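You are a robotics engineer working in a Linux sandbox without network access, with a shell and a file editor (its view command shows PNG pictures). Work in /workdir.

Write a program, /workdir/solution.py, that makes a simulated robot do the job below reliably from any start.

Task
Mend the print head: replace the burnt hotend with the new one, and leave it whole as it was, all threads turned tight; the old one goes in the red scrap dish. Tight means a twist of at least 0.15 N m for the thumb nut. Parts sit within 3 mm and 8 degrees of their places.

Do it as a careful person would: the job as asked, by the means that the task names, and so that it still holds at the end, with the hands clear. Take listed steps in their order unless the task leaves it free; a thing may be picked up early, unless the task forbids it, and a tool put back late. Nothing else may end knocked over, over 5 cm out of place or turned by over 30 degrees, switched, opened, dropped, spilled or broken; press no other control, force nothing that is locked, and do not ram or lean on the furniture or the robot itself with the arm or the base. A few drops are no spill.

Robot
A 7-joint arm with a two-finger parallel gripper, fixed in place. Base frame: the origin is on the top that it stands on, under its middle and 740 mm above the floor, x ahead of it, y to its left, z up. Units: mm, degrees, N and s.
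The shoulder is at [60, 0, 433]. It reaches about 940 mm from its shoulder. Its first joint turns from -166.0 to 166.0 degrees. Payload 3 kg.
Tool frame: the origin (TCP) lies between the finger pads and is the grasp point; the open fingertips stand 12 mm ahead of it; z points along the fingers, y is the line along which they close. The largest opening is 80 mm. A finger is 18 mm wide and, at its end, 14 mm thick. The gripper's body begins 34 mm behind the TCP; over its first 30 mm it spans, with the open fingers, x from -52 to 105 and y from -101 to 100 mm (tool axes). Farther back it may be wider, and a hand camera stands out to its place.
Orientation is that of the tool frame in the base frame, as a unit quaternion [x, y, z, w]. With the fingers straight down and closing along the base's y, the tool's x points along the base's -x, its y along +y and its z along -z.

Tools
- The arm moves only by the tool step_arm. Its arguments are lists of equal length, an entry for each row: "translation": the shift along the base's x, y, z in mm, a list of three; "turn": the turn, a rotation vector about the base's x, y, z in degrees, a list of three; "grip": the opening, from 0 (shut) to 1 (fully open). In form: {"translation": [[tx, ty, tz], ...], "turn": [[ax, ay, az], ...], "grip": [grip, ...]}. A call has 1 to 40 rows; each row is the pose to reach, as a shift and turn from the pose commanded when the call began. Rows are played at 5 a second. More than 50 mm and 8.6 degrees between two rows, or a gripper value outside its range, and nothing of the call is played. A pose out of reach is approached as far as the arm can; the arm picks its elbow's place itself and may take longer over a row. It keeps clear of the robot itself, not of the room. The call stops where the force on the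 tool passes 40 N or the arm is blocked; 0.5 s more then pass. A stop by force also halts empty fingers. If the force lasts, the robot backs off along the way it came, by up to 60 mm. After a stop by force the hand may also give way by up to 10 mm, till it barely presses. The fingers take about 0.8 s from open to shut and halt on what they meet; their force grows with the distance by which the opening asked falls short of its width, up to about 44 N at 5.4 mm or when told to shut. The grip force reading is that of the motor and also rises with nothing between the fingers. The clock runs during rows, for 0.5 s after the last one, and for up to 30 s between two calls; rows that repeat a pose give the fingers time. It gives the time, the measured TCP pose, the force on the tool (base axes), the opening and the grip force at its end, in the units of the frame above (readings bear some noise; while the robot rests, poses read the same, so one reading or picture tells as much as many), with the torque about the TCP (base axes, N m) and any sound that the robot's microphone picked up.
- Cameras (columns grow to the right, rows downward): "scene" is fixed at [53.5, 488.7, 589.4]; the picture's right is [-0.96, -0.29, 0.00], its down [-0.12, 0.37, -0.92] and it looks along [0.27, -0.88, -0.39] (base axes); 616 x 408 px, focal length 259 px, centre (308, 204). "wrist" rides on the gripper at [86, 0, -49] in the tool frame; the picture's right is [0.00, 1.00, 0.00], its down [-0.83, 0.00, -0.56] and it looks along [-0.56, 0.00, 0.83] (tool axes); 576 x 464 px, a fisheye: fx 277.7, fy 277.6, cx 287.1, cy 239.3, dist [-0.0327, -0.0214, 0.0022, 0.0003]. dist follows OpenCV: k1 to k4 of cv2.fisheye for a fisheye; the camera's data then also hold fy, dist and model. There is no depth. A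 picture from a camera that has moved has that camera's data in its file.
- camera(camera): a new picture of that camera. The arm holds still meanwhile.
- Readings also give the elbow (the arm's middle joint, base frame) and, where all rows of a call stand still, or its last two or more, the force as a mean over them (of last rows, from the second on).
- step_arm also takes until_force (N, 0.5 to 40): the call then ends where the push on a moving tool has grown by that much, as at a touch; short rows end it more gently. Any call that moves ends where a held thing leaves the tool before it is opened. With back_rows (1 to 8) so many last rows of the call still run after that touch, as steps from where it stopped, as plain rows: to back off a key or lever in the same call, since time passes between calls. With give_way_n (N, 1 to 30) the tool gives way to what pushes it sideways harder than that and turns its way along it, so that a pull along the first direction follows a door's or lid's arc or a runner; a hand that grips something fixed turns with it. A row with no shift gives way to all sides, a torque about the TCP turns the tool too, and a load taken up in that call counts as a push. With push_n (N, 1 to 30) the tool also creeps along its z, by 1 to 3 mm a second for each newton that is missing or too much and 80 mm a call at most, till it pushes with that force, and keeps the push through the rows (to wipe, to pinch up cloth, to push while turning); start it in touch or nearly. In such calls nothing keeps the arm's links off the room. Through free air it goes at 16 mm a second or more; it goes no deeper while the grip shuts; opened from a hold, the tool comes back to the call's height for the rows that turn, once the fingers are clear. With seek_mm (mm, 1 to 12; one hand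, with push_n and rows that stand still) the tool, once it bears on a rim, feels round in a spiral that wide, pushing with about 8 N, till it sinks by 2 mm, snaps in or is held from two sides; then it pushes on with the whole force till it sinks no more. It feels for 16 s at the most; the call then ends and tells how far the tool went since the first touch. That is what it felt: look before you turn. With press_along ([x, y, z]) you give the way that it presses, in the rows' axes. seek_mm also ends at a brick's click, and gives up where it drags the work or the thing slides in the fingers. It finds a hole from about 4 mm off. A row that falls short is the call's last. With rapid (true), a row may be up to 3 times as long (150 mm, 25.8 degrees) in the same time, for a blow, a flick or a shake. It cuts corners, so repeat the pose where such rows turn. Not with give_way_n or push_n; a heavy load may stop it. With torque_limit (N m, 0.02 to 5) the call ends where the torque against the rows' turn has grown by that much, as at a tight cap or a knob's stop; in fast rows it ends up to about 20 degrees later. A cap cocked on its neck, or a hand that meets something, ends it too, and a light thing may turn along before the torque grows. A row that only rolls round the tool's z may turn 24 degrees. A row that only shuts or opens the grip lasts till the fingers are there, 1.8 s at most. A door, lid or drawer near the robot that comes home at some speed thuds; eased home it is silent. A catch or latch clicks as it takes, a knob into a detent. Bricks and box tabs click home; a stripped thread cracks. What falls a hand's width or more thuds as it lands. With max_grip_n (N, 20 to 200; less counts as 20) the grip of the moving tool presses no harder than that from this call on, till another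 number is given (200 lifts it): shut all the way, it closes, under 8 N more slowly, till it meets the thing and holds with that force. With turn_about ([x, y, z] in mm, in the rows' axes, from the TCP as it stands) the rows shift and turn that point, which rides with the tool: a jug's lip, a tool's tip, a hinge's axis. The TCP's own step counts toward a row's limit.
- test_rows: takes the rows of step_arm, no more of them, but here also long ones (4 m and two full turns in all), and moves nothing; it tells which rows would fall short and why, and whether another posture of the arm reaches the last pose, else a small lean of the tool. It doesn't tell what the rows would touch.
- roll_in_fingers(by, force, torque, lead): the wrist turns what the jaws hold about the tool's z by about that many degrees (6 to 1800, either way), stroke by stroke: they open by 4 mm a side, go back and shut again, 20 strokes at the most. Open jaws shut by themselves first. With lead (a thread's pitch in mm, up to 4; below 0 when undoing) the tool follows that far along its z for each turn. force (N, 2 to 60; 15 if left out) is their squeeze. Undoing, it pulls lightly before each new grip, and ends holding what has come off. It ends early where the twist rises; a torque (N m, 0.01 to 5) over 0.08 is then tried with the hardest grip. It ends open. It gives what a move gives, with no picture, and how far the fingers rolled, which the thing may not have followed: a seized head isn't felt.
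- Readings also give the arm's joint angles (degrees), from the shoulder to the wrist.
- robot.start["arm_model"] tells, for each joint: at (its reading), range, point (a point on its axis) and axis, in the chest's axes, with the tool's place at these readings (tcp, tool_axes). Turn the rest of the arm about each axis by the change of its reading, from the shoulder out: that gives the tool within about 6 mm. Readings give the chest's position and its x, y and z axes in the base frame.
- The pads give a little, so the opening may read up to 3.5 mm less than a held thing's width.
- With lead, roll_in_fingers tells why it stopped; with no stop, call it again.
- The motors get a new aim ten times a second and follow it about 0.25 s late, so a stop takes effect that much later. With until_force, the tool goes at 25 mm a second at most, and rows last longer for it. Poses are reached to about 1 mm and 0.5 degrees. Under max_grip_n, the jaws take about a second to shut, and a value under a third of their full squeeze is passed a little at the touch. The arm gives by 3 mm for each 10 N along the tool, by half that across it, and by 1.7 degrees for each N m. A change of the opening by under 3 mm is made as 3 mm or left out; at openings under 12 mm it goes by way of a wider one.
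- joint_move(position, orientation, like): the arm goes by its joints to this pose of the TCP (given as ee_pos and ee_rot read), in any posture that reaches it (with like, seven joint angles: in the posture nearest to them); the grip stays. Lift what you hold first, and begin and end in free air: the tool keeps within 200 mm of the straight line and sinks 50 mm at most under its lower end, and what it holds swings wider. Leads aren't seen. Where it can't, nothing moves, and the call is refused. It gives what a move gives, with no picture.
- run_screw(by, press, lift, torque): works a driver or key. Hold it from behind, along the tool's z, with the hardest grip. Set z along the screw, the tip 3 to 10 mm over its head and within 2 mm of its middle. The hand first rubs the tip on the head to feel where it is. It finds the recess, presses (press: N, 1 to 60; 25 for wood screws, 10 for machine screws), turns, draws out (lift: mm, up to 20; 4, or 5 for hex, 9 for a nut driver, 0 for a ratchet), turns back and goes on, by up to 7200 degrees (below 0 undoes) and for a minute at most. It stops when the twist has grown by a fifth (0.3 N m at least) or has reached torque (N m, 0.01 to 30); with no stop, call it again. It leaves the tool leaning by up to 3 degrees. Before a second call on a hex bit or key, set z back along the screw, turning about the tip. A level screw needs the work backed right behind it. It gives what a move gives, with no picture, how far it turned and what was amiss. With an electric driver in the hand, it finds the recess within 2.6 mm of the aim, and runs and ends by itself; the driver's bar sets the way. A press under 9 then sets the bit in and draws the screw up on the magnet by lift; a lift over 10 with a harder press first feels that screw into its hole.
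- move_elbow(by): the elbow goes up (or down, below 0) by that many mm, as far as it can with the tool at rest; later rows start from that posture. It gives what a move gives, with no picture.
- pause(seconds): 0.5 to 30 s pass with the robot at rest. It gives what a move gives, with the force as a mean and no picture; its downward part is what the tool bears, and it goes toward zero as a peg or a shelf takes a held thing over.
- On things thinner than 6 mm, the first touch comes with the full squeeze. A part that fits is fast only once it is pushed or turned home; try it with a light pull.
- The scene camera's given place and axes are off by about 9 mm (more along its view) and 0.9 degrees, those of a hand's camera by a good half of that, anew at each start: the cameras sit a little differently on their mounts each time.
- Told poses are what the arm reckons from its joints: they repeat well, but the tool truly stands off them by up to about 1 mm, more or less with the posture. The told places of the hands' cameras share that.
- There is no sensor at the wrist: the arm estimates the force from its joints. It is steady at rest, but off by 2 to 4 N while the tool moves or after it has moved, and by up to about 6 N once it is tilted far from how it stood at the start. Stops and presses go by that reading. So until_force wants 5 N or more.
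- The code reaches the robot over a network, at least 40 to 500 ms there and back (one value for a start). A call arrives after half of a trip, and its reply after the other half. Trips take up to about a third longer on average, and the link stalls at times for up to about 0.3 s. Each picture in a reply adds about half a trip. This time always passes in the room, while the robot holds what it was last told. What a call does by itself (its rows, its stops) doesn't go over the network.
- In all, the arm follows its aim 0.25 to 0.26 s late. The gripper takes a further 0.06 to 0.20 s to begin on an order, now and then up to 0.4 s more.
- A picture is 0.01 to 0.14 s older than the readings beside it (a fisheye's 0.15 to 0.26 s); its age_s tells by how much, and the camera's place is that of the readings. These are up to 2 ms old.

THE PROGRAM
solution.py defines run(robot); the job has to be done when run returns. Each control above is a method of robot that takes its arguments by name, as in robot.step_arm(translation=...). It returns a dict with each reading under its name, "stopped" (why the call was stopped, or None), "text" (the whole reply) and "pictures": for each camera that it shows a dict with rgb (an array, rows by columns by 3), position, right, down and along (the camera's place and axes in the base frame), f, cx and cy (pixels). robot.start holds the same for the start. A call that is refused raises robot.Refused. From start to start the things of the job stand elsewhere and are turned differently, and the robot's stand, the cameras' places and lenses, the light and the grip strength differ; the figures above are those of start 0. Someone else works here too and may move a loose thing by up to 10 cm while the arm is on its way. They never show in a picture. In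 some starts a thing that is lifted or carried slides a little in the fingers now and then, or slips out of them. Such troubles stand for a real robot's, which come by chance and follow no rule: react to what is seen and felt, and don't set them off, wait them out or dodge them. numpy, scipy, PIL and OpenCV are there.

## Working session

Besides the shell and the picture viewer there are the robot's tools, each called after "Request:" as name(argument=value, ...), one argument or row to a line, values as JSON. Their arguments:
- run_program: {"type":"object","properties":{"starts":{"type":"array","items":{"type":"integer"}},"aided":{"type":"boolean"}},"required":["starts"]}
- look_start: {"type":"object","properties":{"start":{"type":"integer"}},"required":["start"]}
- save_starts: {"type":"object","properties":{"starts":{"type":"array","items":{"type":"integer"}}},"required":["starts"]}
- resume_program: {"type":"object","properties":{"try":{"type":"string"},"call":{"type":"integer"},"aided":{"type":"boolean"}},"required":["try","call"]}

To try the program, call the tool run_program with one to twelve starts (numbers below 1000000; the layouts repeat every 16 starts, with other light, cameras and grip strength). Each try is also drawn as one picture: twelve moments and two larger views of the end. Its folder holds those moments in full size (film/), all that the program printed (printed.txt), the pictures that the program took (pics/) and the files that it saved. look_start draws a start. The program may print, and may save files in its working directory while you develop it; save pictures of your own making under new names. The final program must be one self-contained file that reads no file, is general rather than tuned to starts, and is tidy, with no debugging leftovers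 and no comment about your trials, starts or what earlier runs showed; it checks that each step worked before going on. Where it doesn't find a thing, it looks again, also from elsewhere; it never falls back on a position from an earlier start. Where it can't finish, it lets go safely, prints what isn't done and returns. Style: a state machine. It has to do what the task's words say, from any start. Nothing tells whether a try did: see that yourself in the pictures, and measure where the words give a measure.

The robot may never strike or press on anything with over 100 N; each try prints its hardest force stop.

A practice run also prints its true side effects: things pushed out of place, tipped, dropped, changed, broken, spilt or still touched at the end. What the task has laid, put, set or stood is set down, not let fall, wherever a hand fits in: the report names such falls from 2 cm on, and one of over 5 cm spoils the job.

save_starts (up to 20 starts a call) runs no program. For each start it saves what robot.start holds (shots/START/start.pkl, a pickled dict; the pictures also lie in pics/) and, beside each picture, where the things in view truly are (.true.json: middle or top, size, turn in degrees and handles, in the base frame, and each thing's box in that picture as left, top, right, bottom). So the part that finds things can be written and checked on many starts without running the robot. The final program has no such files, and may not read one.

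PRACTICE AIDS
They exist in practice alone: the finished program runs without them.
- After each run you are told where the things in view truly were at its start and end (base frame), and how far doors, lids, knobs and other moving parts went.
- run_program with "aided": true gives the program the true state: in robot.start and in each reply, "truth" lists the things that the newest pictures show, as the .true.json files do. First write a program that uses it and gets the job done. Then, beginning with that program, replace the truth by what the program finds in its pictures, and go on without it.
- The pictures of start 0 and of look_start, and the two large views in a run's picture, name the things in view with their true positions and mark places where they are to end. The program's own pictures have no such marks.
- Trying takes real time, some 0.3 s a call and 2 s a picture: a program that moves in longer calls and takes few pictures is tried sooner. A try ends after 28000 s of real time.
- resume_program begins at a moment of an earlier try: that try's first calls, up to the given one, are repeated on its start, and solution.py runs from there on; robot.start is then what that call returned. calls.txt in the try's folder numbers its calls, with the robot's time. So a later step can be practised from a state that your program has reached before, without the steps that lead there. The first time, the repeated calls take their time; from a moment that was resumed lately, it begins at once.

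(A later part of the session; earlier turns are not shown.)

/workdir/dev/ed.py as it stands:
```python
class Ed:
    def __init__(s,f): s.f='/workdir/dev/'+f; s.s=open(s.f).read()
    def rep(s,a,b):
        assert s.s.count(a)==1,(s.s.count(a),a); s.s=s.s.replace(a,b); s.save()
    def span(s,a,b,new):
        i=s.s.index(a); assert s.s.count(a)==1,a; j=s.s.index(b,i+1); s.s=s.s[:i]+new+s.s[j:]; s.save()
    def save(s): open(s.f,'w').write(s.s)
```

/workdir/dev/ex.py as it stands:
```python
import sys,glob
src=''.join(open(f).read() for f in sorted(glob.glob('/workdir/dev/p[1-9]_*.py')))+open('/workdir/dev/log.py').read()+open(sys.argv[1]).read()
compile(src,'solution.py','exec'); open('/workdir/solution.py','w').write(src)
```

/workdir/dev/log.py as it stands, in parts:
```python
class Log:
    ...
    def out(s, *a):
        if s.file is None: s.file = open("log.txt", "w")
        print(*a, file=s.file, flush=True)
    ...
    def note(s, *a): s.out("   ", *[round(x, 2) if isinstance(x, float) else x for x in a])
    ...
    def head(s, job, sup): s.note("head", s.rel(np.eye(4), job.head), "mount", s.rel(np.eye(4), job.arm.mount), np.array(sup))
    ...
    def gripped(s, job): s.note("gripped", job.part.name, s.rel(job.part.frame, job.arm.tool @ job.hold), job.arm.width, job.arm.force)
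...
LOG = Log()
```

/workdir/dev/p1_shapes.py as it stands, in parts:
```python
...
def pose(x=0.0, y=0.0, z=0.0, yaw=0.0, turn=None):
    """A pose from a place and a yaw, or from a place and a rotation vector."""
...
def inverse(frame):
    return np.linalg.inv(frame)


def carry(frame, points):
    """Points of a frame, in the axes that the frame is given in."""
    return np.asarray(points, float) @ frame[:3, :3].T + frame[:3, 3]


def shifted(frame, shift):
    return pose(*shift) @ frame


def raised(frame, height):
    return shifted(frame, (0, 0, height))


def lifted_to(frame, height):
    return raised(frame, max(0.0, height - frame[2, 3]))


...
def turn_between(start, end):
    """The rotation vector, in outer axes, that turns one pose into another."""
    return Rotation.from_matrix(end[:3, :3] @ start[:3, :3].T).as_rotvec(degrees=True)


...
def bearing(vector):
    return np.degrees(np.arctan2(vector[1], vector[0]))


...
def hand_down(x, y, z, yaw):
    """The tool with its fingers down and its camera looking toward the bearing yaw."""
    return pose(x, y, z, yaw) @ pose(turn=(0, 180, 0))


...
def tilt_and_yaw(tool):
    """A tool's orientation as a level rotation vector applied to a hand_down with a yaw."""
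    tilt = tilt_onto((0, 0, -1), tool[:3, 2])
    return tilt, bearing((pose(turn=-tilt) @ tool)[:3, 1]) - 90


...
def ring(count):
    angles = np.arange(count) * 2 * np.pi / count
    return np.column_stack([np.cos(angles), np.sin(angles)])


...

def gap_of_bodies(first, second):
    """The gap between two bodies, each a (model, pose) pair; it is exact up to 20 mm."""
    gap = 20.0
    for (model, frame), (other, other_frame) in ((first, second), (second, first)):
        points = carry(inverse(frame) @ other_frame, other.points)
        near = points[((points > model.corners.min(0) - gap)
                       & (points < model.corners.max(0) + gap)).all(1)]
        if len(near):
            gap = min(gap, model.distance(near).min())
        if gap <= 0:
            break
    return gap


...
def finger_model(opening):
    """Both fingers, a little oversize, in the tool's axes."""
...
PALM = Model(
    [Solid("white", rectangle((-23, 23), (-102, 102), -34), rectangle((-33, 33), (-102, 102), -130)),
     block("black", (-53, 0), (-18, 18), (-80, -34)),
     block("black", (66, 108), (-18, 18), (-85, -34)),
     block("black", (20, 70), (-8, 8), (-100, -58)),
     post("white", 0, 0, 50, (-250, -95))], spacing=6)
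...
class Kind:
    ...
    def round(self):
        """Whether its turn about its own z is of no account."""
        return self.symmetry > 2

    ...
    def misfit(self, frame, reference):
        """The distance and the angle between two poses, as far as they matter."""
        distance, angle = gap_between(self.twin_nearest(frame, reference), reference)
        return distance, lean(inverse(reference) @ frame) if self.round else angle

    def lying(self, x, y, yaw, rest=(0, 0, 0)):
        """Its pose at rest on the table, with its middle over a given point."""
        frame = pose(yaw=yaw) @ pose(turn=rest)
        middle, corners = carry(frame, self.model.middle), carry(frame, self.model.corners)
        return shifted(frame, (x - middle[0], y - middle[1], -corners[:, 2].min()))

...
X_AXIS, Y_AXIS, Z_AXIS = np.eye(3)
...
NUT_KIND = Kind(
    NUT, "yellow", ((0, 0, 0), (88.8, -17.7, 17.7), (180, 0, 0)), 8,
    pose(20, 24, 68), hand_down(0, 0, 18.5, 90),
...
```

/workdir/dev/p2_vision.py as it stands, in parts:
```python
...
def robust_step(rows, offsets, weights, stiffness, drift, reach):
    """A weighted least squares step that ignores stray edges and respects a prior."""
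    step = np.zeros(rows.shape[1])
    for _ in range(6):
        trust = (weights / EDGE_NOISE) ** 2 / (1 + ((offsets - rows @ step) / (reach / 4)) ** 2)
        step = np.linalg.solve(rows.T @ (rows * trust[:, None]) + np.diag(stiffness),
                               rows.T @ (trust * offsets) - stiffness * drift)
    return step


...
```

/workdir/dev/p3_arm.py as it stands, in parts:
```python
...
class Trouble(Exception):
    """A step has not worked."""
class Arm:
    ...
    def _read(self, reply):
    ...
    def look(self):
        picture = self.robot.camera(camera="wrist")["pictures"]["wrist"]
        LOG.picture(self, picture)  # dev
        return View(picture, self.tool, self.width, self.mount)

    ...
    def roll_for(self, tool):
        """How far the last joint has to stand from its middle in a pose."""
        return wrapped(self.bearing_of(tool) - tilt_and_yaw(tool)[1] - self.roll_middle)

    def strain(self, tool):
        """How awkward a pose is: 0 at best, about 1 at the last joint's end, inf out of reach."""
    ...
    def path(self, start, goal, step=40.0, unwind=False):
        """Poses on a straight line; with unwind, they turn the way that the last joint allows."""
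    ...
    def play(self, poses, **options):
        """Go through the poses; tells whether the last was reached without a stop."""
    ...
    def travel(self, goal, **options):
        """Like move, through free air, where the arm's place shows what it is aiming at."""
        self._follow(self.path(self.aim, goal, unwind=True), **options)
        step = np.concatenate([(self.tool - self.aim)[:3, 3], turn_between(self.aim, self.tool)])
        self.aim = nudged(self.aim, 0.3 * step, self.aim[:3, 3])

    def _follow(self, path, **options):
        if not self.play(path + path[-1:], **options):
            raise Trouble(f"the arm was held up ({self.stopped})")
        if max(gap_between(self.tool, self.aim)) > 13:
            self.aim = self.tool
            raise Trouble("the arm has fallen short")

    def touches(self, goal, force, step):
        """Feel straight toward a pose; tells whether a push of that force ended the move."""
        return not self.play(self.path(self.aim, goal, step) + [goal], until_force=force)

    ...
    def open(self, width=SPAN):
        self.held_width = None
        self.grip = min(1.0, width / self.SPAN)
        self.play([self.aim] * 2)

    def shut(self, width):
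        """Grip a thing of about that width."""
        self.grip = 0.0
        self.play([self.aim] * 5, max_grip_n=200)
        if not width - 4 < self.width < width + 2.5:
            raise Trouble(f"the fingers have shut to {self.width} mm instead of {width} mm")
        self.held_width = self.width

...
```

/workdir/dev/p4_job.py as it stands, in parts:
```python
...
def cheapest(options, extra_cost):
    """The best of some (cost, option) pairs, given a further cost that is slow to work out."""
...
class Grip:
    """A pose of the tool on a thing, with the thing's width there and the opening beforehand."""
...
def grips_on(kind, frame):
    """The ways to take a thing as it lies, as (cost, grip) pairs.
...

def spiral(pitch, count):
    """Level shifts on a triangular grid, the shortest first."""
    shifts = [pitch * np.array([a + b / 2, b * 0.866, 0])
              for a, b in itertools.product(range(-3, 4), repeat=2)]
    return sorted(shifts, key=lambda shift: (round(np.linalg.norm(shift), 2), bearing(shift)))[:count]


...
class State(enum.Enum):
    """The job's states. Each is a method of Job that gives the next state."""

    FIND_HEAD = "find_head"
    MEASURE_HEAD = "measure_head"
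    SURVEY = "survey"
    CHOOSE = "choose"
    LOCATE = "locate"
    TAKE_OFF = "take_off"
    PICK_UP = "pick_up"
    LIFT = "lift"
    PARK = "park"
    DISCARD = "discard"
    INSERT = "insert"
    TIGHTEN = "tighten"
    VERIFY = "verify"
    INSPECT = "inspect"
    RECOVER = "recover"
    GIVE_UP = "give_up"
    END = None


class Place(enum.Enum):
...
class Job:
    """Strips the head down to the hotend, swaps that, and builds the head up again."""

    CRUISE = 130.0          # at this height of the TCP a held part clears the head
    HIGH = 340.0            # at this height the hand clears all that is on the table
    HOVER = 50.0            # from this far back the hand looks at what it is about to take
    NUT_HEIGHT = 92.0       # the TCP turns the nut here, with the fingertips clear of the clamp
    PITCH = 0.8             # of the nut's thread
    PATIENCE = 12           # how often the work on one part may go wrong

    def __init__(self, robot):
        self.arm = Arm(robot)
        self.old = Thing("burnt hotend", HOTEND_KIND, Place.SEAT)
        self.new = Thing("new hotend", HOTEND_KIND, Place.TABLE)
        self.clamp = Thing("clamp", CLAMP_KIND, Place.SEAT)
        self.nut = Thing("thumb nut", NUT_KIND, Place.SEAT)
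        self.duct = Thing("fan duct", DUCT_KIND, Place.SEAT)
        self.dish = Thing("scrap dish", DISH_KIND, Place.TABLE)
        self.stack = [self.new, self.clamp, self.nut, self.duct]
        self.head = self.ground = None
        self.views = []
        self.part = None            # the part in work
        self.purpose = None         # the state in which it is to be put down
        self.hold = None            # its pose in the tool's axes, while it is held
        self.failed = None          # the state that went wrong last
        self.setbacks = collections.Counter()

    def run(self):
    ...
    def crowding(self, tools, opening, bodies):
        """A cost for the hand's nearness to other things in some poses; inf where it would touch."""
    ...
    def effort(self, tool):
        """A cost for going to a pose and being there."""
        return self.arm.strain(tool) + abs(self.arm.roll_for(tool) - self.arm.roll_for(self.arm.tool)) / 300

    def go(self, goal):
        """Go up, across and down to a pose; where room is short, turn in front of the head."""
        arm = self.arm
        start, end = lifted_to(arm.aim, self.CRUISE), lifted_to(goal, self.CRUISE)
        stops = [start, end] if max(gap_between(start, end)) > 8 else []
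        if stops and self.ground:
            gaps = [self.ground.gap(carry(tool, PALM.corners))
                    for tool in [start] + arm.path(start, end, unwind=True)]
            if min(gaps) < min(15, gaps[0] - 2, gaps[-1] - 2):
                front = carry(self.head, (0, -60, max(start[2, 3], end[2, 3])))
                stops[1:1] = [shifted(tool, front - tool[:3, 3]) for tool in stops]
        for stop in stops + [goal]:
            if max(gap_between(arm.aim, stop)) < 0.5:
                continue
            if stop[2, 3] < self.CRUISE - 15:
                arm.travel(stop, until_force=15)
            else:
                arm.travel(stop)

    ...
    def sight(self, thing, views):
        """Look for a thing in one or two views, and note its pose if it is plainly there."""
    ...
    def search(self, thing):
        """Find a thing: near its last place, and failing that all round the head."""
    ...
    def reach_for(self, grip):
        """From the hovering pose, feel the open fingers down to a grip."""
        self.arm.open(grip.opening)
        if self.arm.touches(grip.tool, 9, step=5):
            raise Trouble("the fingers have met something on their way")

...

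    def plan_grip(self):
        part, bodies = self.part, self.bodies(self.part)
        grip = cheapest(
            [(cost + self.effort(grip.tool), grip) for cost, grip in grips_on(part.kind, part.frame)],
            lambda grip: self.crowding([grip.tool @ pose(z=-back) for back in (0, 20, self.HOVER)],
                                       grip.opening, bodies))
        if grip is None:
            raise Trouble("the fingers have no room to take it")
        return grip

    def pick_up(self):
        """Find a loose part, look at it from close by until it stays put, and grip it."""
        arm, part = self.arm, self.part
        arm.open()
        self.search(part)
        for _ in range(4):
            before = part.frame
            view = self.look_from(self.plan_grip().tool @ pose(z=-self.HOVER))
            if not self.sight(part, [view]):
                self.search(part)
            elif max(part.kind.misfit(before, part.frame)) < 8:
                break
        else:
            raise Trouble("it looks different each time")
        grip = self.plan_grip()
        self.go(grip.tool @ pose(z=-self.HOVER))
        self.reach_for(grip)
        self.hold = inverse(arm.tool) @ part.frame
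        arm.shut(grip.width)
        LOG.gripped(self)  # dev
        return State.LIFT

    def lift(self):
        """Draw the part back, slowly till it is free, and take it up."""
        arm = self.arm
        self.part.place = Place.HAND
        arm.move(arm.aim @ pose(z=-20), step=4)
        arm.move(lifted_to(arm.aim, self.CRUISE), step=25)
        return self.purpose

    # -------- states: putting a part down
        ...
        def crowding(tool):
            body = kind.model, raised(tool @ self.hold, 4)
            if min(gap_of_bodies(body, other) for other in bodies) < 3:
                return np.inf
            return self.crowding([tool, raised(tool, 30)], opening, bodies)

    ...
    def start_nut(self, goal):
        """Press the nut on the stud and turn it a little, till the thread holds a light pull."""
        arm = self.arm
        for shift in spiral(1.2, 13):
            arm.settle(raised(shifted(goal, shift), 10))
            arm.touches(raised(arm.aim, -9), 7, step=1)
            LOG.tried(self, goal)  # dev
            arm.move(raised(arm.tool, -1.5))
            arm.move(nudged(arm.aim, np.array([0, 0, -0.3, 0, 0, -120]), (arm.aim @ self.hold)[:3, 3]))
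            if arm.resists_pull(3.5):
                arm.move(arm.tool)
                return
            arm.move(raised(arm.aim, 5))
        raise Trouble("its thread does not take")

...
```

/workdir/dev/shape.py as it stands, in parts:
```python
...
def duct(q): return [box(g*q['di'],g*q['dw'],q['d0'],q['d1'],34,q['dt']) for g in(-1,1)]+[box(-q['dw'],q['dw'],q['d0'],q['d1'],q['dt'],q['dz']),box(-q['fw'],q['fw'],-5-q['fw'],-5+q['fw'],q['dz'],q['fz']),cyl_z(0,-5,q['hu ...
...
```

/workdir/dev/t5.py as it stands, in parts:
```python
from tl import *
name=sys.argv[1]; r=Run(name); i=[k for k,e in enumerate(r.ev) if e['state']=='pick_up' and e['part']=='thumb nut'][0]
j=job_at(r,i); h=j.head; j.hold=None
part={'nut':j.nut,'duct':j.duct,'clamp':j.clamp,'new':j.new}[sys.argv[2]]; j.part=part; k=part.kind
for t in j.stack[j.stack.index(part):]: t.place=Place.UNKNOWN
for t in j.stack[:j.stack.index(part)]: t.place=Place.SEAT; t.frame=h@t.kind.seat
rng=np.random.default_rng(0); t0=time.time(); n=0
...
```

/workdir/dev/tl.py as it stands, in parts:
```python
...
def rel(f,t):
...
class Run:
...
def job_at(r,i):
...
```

```bash
cd /workdir/dev; python - <<'E'
from ed import Ed
e=Ed('p1_shapes.py')
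e.rep('(88.8, -17.7, 17.7)','(88.7, -17.7, 17.7)')
e=Ed('p4_job.py')
e.rep('''    PICK_UP = "pick_up"
''','''    PICK_UP = "pick_up"
    SHOVE = "shove"
''')
e.rep('''        self.setbacks = collections.Counter()
''','''        self.vain = []              # poses of the tool that have been tried on it in vain
        self.setbacks = collections.Counter()
''')
e.rep('''        return self.arm.strain(tool) + abs(self.arm.roll_for(tool) - self.arm.roll_for(self.arm.tool)) / 300
''','''        arm = self.arm
        tries = sum(distance < 10 and angle < 25
                    for distance, angle in (gap_between(tool, vain) for vain in self.vain))
        return arm.strain(tool) + abs(arm.roll_for(tool) - arm.roll_for(arm.tool)) / 300 + 4 * tries
''')
e.span('        start, end = lifted_to(arm.aim, self.CRUISE), lifted_to(goal','        for stop in stops + [goal]:','''        start, end = lifted_to(arm.aim, self.CRUISE), lifted_to(goal, self.CRUISE)
        stops = []
        if max(gap_between(start, end)) > 8:
            dip = max(tool[2, 3] - carry(tool, PALM.corners)[:, 2].min()
                      for tool in [start] + arm.path(start, end, unwind=True))
            stops = [lifted_to(tool, self.HEAD_TOP + 15 + dip) for tool in (start, end)]
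        if stops and self.ground:
            gaps = [self.ground.gap(carry(tool, PALM.corners))
                    for tool in stops[:1] + arm.path(*stops, unwind=True)]
            if min(gaps) < min(15, gaps[0] - 2, gaps[-1] - 2):
                front = carry(self.head, (0, -60, max(tool[2, 3] for tool in stops)))
                stops[1:1] = [shifted(tool, front - tool[:3, 3]) for tool in stops]
''')
e.rep('''    CRUISE = 130.0          # at this''','''    HEAD_TOP = 88.0
    CRUISE = 130.0          # at this''')
e.span('    def plan_grip(self):','    def lift(self):','''    def plan_grip(self):
        """The best grip on the loose part that the hand has room for, or None."""
        part, bodies = self.part, self.bodies(self.part)
        return cheapest(
            [(cost + self.effort(grip.tool), grip) for cost, grip in grips_on(part.kind, part.frame)],
            lambda grip: self.crowding([grip.tool @ pose(z=-back) for back in (0, 20, self.HOVER)],
                                       grip.opening, bodies))

    def pick_up(self):
        """Find a loose part, look at it from close by until it stays put, and grip it."""
        arm, part = self.arm, self.part
        arm.open()
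        self.search(part)
        settled = False
        for _ in range(5):
            before, grip = part.frame, self.plan_grip()
            if grip is None:
                return State.SHOVE
            self.go(grip.tool @ pose(z=-self.HOVER))
            if settled:
                break
            if self.sight(part, [arm.look()]):
                settled = max(part.kind.misfit(before, part.frame)) < 8
            else:
                self.vain.append(grip.tool)
                self.search(part)
        else:
            raise Trouble("it looks different each time")
        self.vain.append(grip.tool)
        self.reach_for(grip)
        self.hold = inverse(arm.tool) @ part.frame
        arm.shut(grip.width)
        self.vain = []
        LOG.gripped(self)  # dev
        return State.LIFT

    def plan_shove(self):
        """The first and the last pose of the tool in the best stroke, or None."""
        model, frame, bodies = *self.part.body, self.bodies(self.part)

        def room(shift):
            moved = shifted(frame, shift + (0, 0, 3))
            return min(self.ground.gap(carry(moved, model.corners)),
                       *[gap_of_bodies((model, moved), body, 45) for body in bodies])

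        options, at_first = [], room(np.zeros(3))
        for heading, way in zip(range(0, 360, 15), np.pad(ring(24), ((0, 0), (0, 1)))):
            way = self.head[:3, :3] @ way
            rooms = itertools.takewhile(lambda gap: gap > min(at_first, 1) - 3,
                                        (room(length * way) for length in range(10, 121, 10)))
            merits = [(gap - at_first) / 5 - i / 5 for i, gap in enumerate(rooms)]
            if merits and max(merits) > 0.5:
                shift = 10 * (np.argmax(merits) + 1) * way
                options += [(cost - max(merits) + self.effort(start), (start, shifted(start, shift + 5 * way)))
                            for cost, start in pushes_on(model, frame, way)]
        return cheapest(options, lambda stroke: self.crowding(
            [stroke[0], stroke[0] @ pose(z=-25), stroke[0] @ pose(z=-self.HOVER)]
            + self.arm.path(*stroke, step=20)[::-1], 0, bodies))

    def shove(self):
        """Push a part that is hemmed in out into the open, with the shut fingertips."""
        arm, part = self.arm, self.part
        stroke = self.plan_shove()
        if stroke is None:
            part.place = Place.UNKNOWN
            raise Trouble("the fingers have no room to get at it")
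        start, end = stroke
        LOG.note("shove", LOG.rel(self.head, part.frame), LOG.rel(self.head, start), (end - start)[:3, 3] @ self.head[:3, :3])  # dev
        self.vain.append(start)
        self.go(start @ pose(z=-self.HOVER))
        self.reach_for(Grip(start, 0, 0))
        arm.touches(end, 10, step=5)
        part.frame, part.place = shifted(part.frame, (arm.tool - start)[:3, 3]), Place.UNKNOWN
        raise Trouble("it was hemmed in, and has been pushed")

''')
e.rep('''def spiral(''','''def pushes_on(model, frame, way):
    """Poses of the shut fingers just behind a thing, to push it along a way: (cost, pose) pairs."""
    points, middle = carry(frame, model.points), carry(frame, model.middle)
    across = np.cross(Z_AXIS, way)
    for yaw, tilt, aside, height in itertools.product(
            range(0, 360, 45), (0, -20, 20, -40, 40), (0, -7, 7), (4, 10)):
        tool = hand_down(*(middle + aside * across), bearing(way) + yaw) @ pose(turn=(0, tilt, 0))
        tool = raised(tool, points[:, 2].min() + height - carry(tool, finger_model(0).corners)[:, 2].min())
        tips = carry(tool, finger_model(0).points)
        tips = tips[tips[:, 2] < points[:, 2].max() + 3]
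        yield ((yaw % 90 + abs(tilt)) / 50 + abs(aside) / 7 + height / 10,
               shifted(tool, ((points @ way).min() - (tips @ way).max() - 3) * way))


def spiral(''')
e=Ed('p1_shapes.py')
e.rep('''def gap_of_bodies(first, second):
    """The gap between two bodies, each a (model, pose) pair; it is exact up to 20 mm."""
    gap = 20.0
''','''def gap_of_bodies(first, second, gap=20.0):
    """The gap between two bodies, each a (model, pose) pair, if it is less than the one given."""
''')
E
sed -i 's/        try: g=j.plan_grip(); row+=.*/        g=j.plan_grip(); s=None if g else j.plan_shove(); row+=f"{180-lean(g.tool):4.0f}" if g else "   X" if s is None else " s"+"%02d"%(round(bearing((s[1]-s[0])[:3,3]@h[:3,:3])%360\/30) or 12)/; /except Trouble: row/d; s/row+=.  #./row+="   #"/' t5.py
(timeout 570 python t5.py 028_start10 nut > /tmp/o1.txt &  (timeout 280 python t5.py 028_start10 duct;timeout 280 python t5.py 028_start10 clamp) > /tmp/o2.txt; wait); cat /tmp/o1.txt /tmp/o2.txt
```

```text
 150    #   #   #   #   #   #   #   #   #   #   #   #   #   #
 130    #   #   #   #   #   #   #   #   #   #   #   #   #   #
 110    X  21  21   X s12   X   X   X   X   X   X   X   X   7
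  90  s11   7 s07   0   7   X   X   X   X s04   0 s12   X   7
  70    0   0   0 s04   #   #   #   #   #   # s02 s02   0   0
  50   14   0   0   X   #   #   #   #   #   #   X s06 s01   7
  30    0   0   0   X   #   #   #   #   #   #   X   #   #   #
  10    0   7   0  28   #   #   #   #   #   #   #   #   #   #
 -10    0   7   0  14   #   #   #   #   #   #   #   #   #   #
 -30    0   0   0   0   #   #   #   #   #   #   #   #   #   #
 -50    0   0   0   0   #   #   #   #   #   #   X   #   #   #
 -70    0   0   0   0   0 s06  14 s06   0   0  14   #   #   #
4.966874698539833
 150    #   #   #   #   #   #   #   #   #   #   #   #   #   #
 130    #   #   #   #   #   #   #   #   #   #   #   #   #   #
 110    #   #   #  14   #   X   X   X   X   X   X s06 s07   7
  90   21   7   X   7 s02   #   #   #   # s04   X   X   X   7
  70  s06 s07   0 s03   #   #   #   #   #   #   X s02   0   7
  50   14  28 s04   X   #   #   #   #   #   #   X   X s06   #
  30    0   0  21   #   #   #   #   #   #   #   #   #   #   #
  10   42  42   7   #   #   #   #   #   #   #   #   #   #   #
 -10    0 s05  42   #   #   #   #   #   #   #   #   #   #   #
 -30   42   0   0   0   #   #   #   #   #   #   #   #   #   #
 -50   21  21 s05   0   #   #   #   #   #   #   #   #   #   #
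 -70   42  14   0   7   7   #  21 s06 s12   0 s10   #   #   #
2.625254573360566
 150    #   #   #   #   #   #   #   #   #   #   #   #   #   #
 130    #   #   #   #   #   #   #   #   #   #   #   X   #   #
 110    X   #   #   X   X   X   X   X   X   #   X   X   7 s12
  90    7 s07   0   0 s01   #   #   X   7 s04   X s12 s12 s12
  70    0 s04   0 s02   #   #   #   #   #   # s11 s02   0   0
  50    7   0   0   #   #   #   #   #   #   #   X s06 s01 s12
  30    X   0   7   #   #   #   #   #   #   #   #   X   #   #
  10   21   0   0   #   #   #   #   #   #   #   #   #   #   #
 -10    X s05 s07   #   #   #   #   #   #   #   #   #   #   #
 -30    0   0   0 s10   #   #   #   #   #   #   X   #   #   #
 -50    0   0   0 s05   #   #   #   #   #   #  14   #   #   #
 -70    0   0   0   0  28 s06 s06  28   0   0   #   #   #   #
1.9967746389084968
```

```bash
cd /workdir/dev; cat > /tmp/a.py <<'E'
exec(open('/workdir/dev/tl.py').read())
r=Run('028_start10'); j=job_at(r,26); h=j.head; j.hold=None; part=j.part=j.nut; k=part.kind
j.duct.place=Place.UNKNOWN
for x,y in ((-70,50),(0,95),(70,30),(70,-50),(110,90)):
    P=carry(h,(x,y,0)); part.frame=k.lying(*P[:2],45+90,k.rests[1]); B=j.bodies(part)
    for hd in (270,180) :
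      way=h[:3,:3]@np.array([np.cos(np.radians(hd)),np.sin(np.radians(hd)),0]); print(x,y,'way',hd)
      for c,t in pushes_on(k.model,part.frame,way):
        if abs(c-.4)<.01:
            g=lambda m:[round(float(q)) for q in [j.ground.gap(carry(t,m.points))]+[gap_of_bodies((m,t),b) for b in B]]
            print('   ',carry(inverse(h),t[:3,3]).round(),round(tilt_and_yaw(inverse(h)@t)[1]),'roll',round(j.arm.roll_for(t)),round(j.effort(t),1),'fing',g(finger_model(0)),'palm',g(PALM))
E
python /tmp/a.py
```

```text
-70 50 way 270
    [-70.  75.  16.] -90 roll -178 inf fing [46, 1, 3, 20, 20, 20, 20] palm [-29, 16, 20, 20, 20, 17, 16]
    [-70.  83.  16.] 0 roll 93 0.6 fing [33, 15, 15, 20, 20, 20, 20] palm [-31, 16, 20, 20, 20, 20, 17]
    [-70.  75.  16.] 90 roll 2 0.0 fing [46, 1, 3, 20, 20, 20, 20] palm [26, 16, 20, 20, 20, 17, 16]
    [-70.  83.  16.] -180 roll -87 0.6 fing [33, 15, 15, 20, 20, 20, 20] palm [-31, 16, 20, 20, 20, 20, 17]
-70 50 way 180
    [-48.  50.  16.] -180 roll -92 0.7 fing [69, -6, -5, 20, 20, 20, 9] palm [2, -4, 20, 20, 20, 11, -6]
    [-40.  50.  16.] -90 roll 177 inf fing [74, -1, -15, 20, 20, 8, 8] palm [-3, -6, 20, 20, 20, -4, -7]
    [-48.  50.  16.] 0 roll 88 0.5 fing [69, -6, -5, 20, 20, 20, 9] palm [2, -4, 20, 20, 20, -2, -6]
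    [-40.  50.  16.] -270 roll -3 0.1 fing [74, -1, -15, 20, 20, 8, 8] palm [51, -6, 20, 20, 20, -4, -7]
0 95 way 270
    [  0. 120.  16.] -90 roll 180 inf fing [4, 20, 20, 20, 20, 20, 20] palm [-70, 16, 20, 20, 20, 20, 20]
    [  0. 128.  16.] 0 roll 90 0.6 fing [-9, 20, 20, 20, 20, 20, 20] palm [-72, -6, 20, 20, 20, -4, -6]
    [  0. 120.  16.] 90 roll 0 0.1 fing [4, 20, 20, 20, 20, 20, 20] palm [-15, -6, 20, 20, 20, -8, -18]
    [  0. 128.  16.] -180 roll -90 0.7 fing [-9, 20, 20, 20, 20, 20, 20] palm [-72, -6, 20, 20, 20, -4, -6]
0 95 way 180
    [22. 95. 16.] -180 roll -93 0.7 fing [24, 3, 3, 20, 20, 20, 20] palm [-39, -24, 20, 20, 20, -8, -18]
    [30. 95. 16.] -90 roll 176 inf fing [29, 17, 17, 20, 20, 20, 20] palm [-43, 10, 20, 20, 20, 9, 10]
    [22. 95. 16.] 0 roll 87 0.5 fing [24, 3, 3, 20, 20, 20, 20] palm [-39, -24, 20, 20, 20, -8, -18]
    [30. 95. 16.] -270 roll -4 0.1 fing [29, 17, 17, 20, 20, 20, 20] palm [10, -8, 20, 20, 20, 2, -13]
70 30 way 270
    [70. 55. 16.] -90 roll 171 inf fing [77, 1, 3, 20, 20, 20, 16] palm [-2, -1, 20, 20, 20, -3, -3]
    [70. 63. 16.] 0 roll 81 0.5 fing [63, 15, 15, 20, 16, 20, 20] palm [-4, 13, 20, 20, 20, 11, 13]
    [70. 55. 16.] 90 roll -9 0.1 fing [77, 1, 3, 20, 20, 20, 16] palm [53, -1, 20, 20, 20, -3, -3]
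    [70. 63. 16.] -180 roll -99 0.7 fing [63, 15, 15, 20, 16, 20, 20] palm [-4, 13, 20, 20, 20, 13, 13]
70 30 way 180
    [92. 30. 16.] -180 roll -103 0.8 fing [96, 20, 20, 20, -4, 20, 20] palm [29, 12, 20, 19, 20, 20, 12]
    [100.  30.  16.] -90 roll 167 inf fing [101, 20, 20, 20, -4, 20, 20] palm [24, -22, 20, 18, 20, -8, -18]
    [92. 30. 16.] 0 roll 77 0.4 fing [96, 20, 20, 20, -4, 20, 20] palm [29, -9, 20, 20, 20, -8, -18]
    [100.  30.  16.] -270 roll -13 0.1 fing [101, 20, 20, 20, -4, 20, 20] palm [78, -22, 20, 18, 20, -8, -18]
70 -50 way 270
    [ 70. -25.  16.] -90 roll 164 inf fing [157, 1, 3, 20, -5, 20, 20] palm [78, 11, 20, 18, 20, -11, 15]
    [ 70. -17.  16.] 0 roll 74 0.4 fing [144, 15, 7, 20, -4, 20, 20] palm [76, 11, 20, 20, 20, -9, 15]
    [ 70. -25.  16.] 90 roll -16 0.1 fing [157, 1, 3, 20, -5, 20, 20] palm [137, 11, 20, 18, 20, -11, 15]
    [ 70. -17.  16.] -180 roll -106 0.8 fing [144, 15, 7, 20, -4, 20, 20] palm [76, 11, 20, 18, 20, 6, 15]
70 -50 way 180
    [ 92. -50.  16.] -180 roll -110 0.9 fing [176, 20, 20, 20, -5, 20, 20] palm [113, 16, 20, 20, 20, 20, 20]
    [100. -50.  16.] -90 roll 160 inf fing [181, 20, 20, 12, -5, 20, 20] palm [107, 11, 20, 20, 20, -2, 20]
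    [ 92. -50.  16.] 0 roll 70 0.4 fing [176, 20, 20, 20, -5, 20, 20] palm [113, 11, 20, 20, 20, 0, 20]
    [100. -50.  16.] -270 roll -20 0.1 fing [181, 20, 20, 12, -5, 20, 20] palm [162, 11, 20, 20, 20, -2, 20]
110 90 way 270
    [110. 115.  16.] -90 roll 173 inf fing [16, 20, 20, 20, 20, 20, 20] palm [-58, 20, 20, 20, 20, 20, 20]
    [110. 123.  16.] 0 roll 83 0.5 fing [4, 20, 20, 20, 20, 20, 20] palm [-61, 20, 20, 20, 20, 20, 20]
    [110. 115.  16.] 90 roll -7 0.1 fing [16, 20, 20, 20, 20, 20, 20] palm [-3, 20, 20, 20, 20, 20, 20]
    [110. 123.  16.] -180 roll -97 0.7 fing [4, 20, 20, 20, 20, 20, 20] palm [-61, 20, 20, 20, 20, 20, 20]
110 90 way 180
    [132.  90.  16.] -180 roll -100 0.8 fing [36, 20, 20, 20, 20, 20, 20] palm [-27, 20, 20, 18, 20, 20, 20]
    [140.  90.  16.] -90 roll 169 inf fing [41, 20, 20, 20, 20, 20, 20] palm [-30, 16, 20, 20, 20, 20, 20]
    [132.  90.  16.] 0 roll 80 0.4 fing [36, 20, 20, 20, 20, 20, 20] palm [-27, 16, 20, 18, 20, 20, 20]
    [140.  90.  16.] -270 roll -11 0.1 fing [41, 20, 20, 20, 20, 20, 20] palm [22, 16, 20, 18, 20, 20, 20]
```

```bash
cd /workdir/dev; python - <<'E'
from ed import Ed
e=Ed('p3_arm.py')
e.rep('''        self._follow(self.path(self.aim, goal, unwind=True), **options)''','''        self._follow(self.path(self.aim, goal, 20 if self.held_width else 40, unwind=True), **options)''')
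e=Ed('p4_job.py')
e.rep('''        for _ in range(4):
            before = self.dish.frame''','''        for _ in range(6):
            before = self.dish.frame''')
e.rep('''        for shift in spiral(1.2, 13):''','''        for shift in spiral(1.2, 7):''')
E
cat > h1.py <<'E'


class Test(Job):
    """Practice only: lets parts go in mid-carry, to try the recovery."""
    DROPS = {"burnt hotend": 1, "new hotend": 2, "clamp": 2, "thumb nut": 2, "fan duct": 2}

    def __init__(s, robot):
        super().__init__(robot); s.left = dict(s.DROPS); s.rng = np.random.default_rng(int(abs(robot.start["pictures"]["wrist"]["rgb"].astype(int).sum())) + SEED)

    def drop(s):
        arm, rng = s.arm, s.rng
        s.left[s.part.name] -= 1; s.setbacks[s.part] = 0
        seat = lifted_to(s.head @ s.part.kind.seat @ s.part.kind.grip, s.CRUISE)
        far = shifted(seat, s.head[:3, :3] @ ((130, -20, 0) if s.part is s.old else (rng.uniform(-120, 120), -130, 0)))
        far = far @ pose(turn=(0, rng.uniform(-25, 25), rng.uniform(-20, 20)))
        a, b = (seat, far) if rng.random() < .6 or s.part is s.old else (far, seat)
        s.go(a); rows = arm.path(arm.aim, b, 20); k = rng.integers(len(rows)); rows += [b] * 2; st = arm.aim; w = arm.width
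        LOG.out("DROP", s.part.name, "at", carry(inverse(s.head), rows[k][:3, 3]).round(), "out" if a is seat else "in")
        arm.aim = b; arm.held_width = None
        arm._read(arm.robot.step_arm(translation=[(r[:3, 3] - st[:3, 3]).tolist() for r in rows], turn=[turn_between(st, r).tolist() for r in rows],
                                     grip=[0 if i < k else min(1, (w + 14) / 80) for i in range(len(rows))]))
        arm.play([b] * 5)
        raise Trouble("it has slipped out of the fingers (test)")

    def seat_part(s, goal):
        if s.left[s.part.name] > 0: s.drop()
        return super().seat_part(goal)

    def discard(s):
        if s.left[s.part.name] > 0: s.drop()
        return super().discard()


SEED = 0
def run(robot):
    Test(robot).run()
E
python ex.py h1.py
```

```text
(no output)
```

Request:
run_program(
  starts=[10,6,4,13],
  aided=true,
)

```text
start 10: the program ran to its end; ended at 742 s after 241 calls; force stops 0; side effects: ph burnt was dropped, not set down; picture: runs/029_start10/film.png
truly, at the start (base frame, mm): new hotend middle [59.0, 417.0, 11.0], turned 114.0 degrees; hotend clamp middle [128.0, 508.0, 67.0], turned 45.0 degrees; thumb nut middle [143.0, 522.0, 78.0], turned 45.0 degrees; fan duct middle [149.0, 487.0, 55.0], turned 45.0 degrees; burnt hotend middle [145.0, 491.0, 50.0], turned 45.0 degrees; red scrap dish inside top [267.0, 583.0, 4.0], turned 59.0 degrees; leaflet middle [-54.0, 608.0, 133.0], turned 48.0 degrees
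truly, at the end (base frame, mm): new hotend middle [-16.0, 349.0, 11.0], turned 30.0 degrees; hotend clamp middle [316.0, 433.0, 9.0], turned 60.0 degrees; thumb nut middle [173.0, 349.0, 10.0], turned -31.0 degrees; fan duct middle [230.0, 406.0, 21.0], turned 30.0 degrees; burnt hotend middle [60.0, 528.0, 11.0], turned 175.0 degrees; red scrap dish inside top [267.0, 583.0, 4.0], turned 59.0 degrees; leaflet middle [-54.0, 608.0, 133.0], turned 48.0 degrees; red scrap dish middle [267.0, 583.0, 14.0], turned 59.0 degrees
burnt hotend, discard: it has slipped out of the fingers (test)
burnt hotend, lift: it has slipped out of the fingers
burnt hotend, shove: it was hemmed in, and has been pushed
burnt hotend, shove: the fingers have no room to get at it
burnt hotend, shove: the fingers have no room to get at it
burnt hotend, shove: the fingers have no room to get at it
burnt hotend, shove: the fingers have no room to get at it
burnt hotend, shove: the fingers have no room to get at it
burnt hotend, shove: the fingers have no room to get at it
burnt hotend, shove: the fingers have no room to get at it
burnt hotend, shove: the fingers have no room to get at it
burnt hotend, shove: the fingers have no room to get at it
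Not done: the burnt hotend is not seen in its place.
Not done: the new hotend is on the table.
Not done: the clamp is on the table.
Not done: the thumb nut is on the table.
Not done: the fan duct is on the table.

start 6: the program ran to its end; ended at 1131 s after 422 calls; force stops 0; side effects: none; picture: runs/029_start6/film.png
truly, at the start (base frame, mm): new hotend middle [78.0, 475.0, 11.0], turned -159.0 degrees; hotend clamp middle [129.0, 578.0, 67.0], turned 45.0 degrees; thumb nut middle [143.0, 593.0, 78.0], turned 45.0 degrees; fan duct middle [149.0, 558.0, 55.0], turned 45.0 degrees; burnt hotend middle [146.0, 561.0, 50.0], turned 45.0 degrees; red scrap dish inside top [256.0, 642.0, 4.0], turned 62.0 degrees; red scrap dish middle [256.0, 642.0, 14.0], turned 62.0 degrees
truly, at the end (base frame, mm): new hotend middle [146.0, 562.0, 50.0], turned -137.0 degrees; hotend clamp middle [211.0, 533.0, 8.0], turned 23.0 degrees; thumb nut middle [173.0, 420.0, 10.0], turned -32.0 degrees; fan duct middle [229.0, 472.0, 21.0], turned 56.0 degrees; burnt hotend middle [256.0, 644.0, 15.0], turned 120.0 degrees; red scrap dish inside top [256.0, 644.0, 4.0], turned 61.0 degrees; red scrap dish middle [256.0, 644.0, 14.0], turned 61.0 degrees; leaflet middle [-15.0, 742.0, 133.0], turned 49.0 degrees; stepper motor middle [511.0, 733.0, 31.0], turned 35.0 degrees
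burnt hotend, discard: it has slipped out of the fingers (test)
burnt hotend, shove: the fingers have met something on their way
burnt hotend, shove: it was hemmed in, and has been pushed
new hotend, insert: it has to be taken anew
new hotend, insert: it has slipped out of the fingers (test)
new hotend, insert: it has to be taken anew
new hotend, insert: it has slipped out of the fingers (test)
new hotend, shove: it was hemmed in, and has been pushed
clamp, insert: it has to be taken anew
clamp, insert: it has slipped out of the fingers (test)
clamp, shove: the fingers have no room to get at it
clamp, shove: the fingers have no room to get at it
clamp, shove: the fingers have no room to get at it
clamp, shove: the fingers have no room to get at it
clamp, shove: the fingers have no room to get at it
clamp, shove: the fingers have no room to get at it
clamp, shove: the fingers have no room to get at it
clamp, shove: the fingers have no room to get at it
clamp, shove: the fingers have no room to get at it
clamp, shove: the fingers have no room to get at it
clamp, shove: the fingers have no room to get at it
Not done: the clamp is not seen in its place.
Not done: the thumb nut is on the table.
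Not done: the fan duct is on the table.

start 4: the program ran to its end; ended at 1323 s after 491 calls; force stops 0; side effects: ph burnt was dropped, not set down; picture: runs/029_start4/film.png
truly, at the start (base frame, mm): new hotend middle [166.0, 705.0, 11.0], turned -66.0 degrees; hotend clamp middle [199.0, 649.0, 67.0], turned 45.0 degrees; thumb nut middle [213.0, 663.0, 78.0], turned 45.0 degrees; fan duct middle [220.0, 629.0, 55.0], turned 45.0 degrees; burnt hotend middle [216.0, 632.0, 50.0], turned 45.0 degrees; red scrap dish inside top [348.0, 731.0, 4.0], turned 56.0 degrees
truly, at the end (base frame, mm): new hotend middle [216.0, 632.0, 50.0], turned 45.0 degrees; hotend clamp middle [311.0, 559.0, 9.0], turned -135.0 degrees; thumb nut middle [250.0, 485.0, 10.0], turned 138.0 degrees; fan duct middle [371.0, 514.0, 21.0], turned 4.0 degrees; burnt hotend middle [348.0, 683.0, 15.0], turned -167.0 degrees; red scrap dish inside top [349.0, 730.0, 4.0], turned 57.0 degrees; red scrap dish middle [349.0, 730.0, 14.0], turned 57.0 degrees; leaflet middle [-38.0, 758.0, 133.0], turned 40.0 degrees; stepper motor middle [582.0, 804.0, 31.0], turned 35.0 degrees
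burnt hotend, discard: it has slipped out of the fingers (test)
new hotend, insert: it has to be taken anew
new hotend, insert: it has slipped out of the fingers (test)
new hotend, shove: it was hemmed in, and has been pushed
new hotend, shove: it was hemmed in, and has been pushed
new hotend, pick_up: the fingers have met something on their way
new hotend, pick_up: the fingers have met something on their way
new hotend, shove: it was hemmed in, and has been pushed
new hotend, insert: it has slipped out of the fingers (test)
new hotend, shove: the fingers have no room to get at it
new hotend, shove: the fingers have no room to get at it
new hotend, shove: the fingers have no room to get at it
new hotend, shove: the fingers have no room to get at it
new hotend, shove: the fingers have no room to get at it
new hotend, shove: the fingers have no room to get at it
new hotend, shove: the fingers have no room to get at it
new hotend, shove: the fingers have no room to get at it
new hotend, insert: it has to be taken anew
clamp, insert: it has slipped out of the fingers (test)
clamp, shove: the fingers have no room to get at it
clamp, shove: the fingers have no room to get at it
clamp, shove: the fingers have no room to get at it
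clamp, shove: the fingers have no room to get at it
clamp, shove: the fingers have no room to get at it
clamp, shove: the fingers have no room to get at it
clamp, shove: the fingers have no room to get at it
clamp, shove: the fingers have no room to get at it
clamp, shove: the fingers have no room to get at it
clamp, shove: the fingers have no room to get at it
clamp, shove: the fingers have no room to get at it
Not done: the clamp is not seen in its place.
Not done: the thumb nut is on the table.
Not done: the fan duct is on the table.

start 13: the program ran to its end; ended at 492 s after 158 calls; force stops 0; side effects: none; picture: runs/029_start13/film.png
truly, at the start (base frame, mm): new hotend middle [148.0, 611.0, 11.0], turned -123.0 degrees; hotend clamp middle [235.0, 614.0, 67.0], turned 45.0 degrees; thumb nut middle [249.0, 628.0, 78.0], turned 45.0 degrees; fan duct middle [255.0, 593.0, 55.0], turned 45.0 degrees; burnt hotend middle [251.0, 597.0, 50.0], turned 45.0 degrees; red scrap dish inside top [330.0, 750.0, 4.0], turned 74.0 degrees
truly, at the end (base frame, mm): new hotend middle [148.0, 611.0, 11.0], turned -123.0 degrees; hotend clamp middle [280.0, 456.0, 9.0], turned 91.0 degrees; thumb nut middle [393.0, 569.0, 10.0], turned 137.0 degrees; fan duct middle [337.0, 512.0, 21.0], turned 30.0 degrees; burnt hotend middle [450.0, 626.0, 11.0], turned 164.0 degrees; red scrap dish inside top [330.0, 750.0, 4.0], turned 74.0 degrees; red scrap dish middle [330.0, 750.0, 14.0], turned 74.0 degrees; stepper motor middle [617.0, 769.0, 31.0], turned 35.0 degrees; leaflet middle [100.0, 818.0, 133.0], turned 41.0 degrees
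burnt hotend, discard: it has slipped out of the fingers (test)
burnt hotend, discard: there is no room to put it down
burnt hotend, discard: there is no room to put it down
burnt hotend, discard: there is no room to put it down
burnt hotend, discard: there is no room to put it down
burnt hotend, discard: there is no room to put it down
burnt hotend, discard: there is no room to put it down
burnt hotend, discard: there is no room to put it down
burnt hotend, discard: there is no room to put it down
burnt hotend, discard: there is no room to put it down
burnt hotend, discard: there is no room to put it down
burnt hotend, discard: there is no room to put it down
Not done: the burnt hotend is on the table.
Not done: the new hotend is on the table.
Not done: the clamp is on the table.
Not done: the thumb nut is on the table.
Not done: the fan duct is on the table.
```

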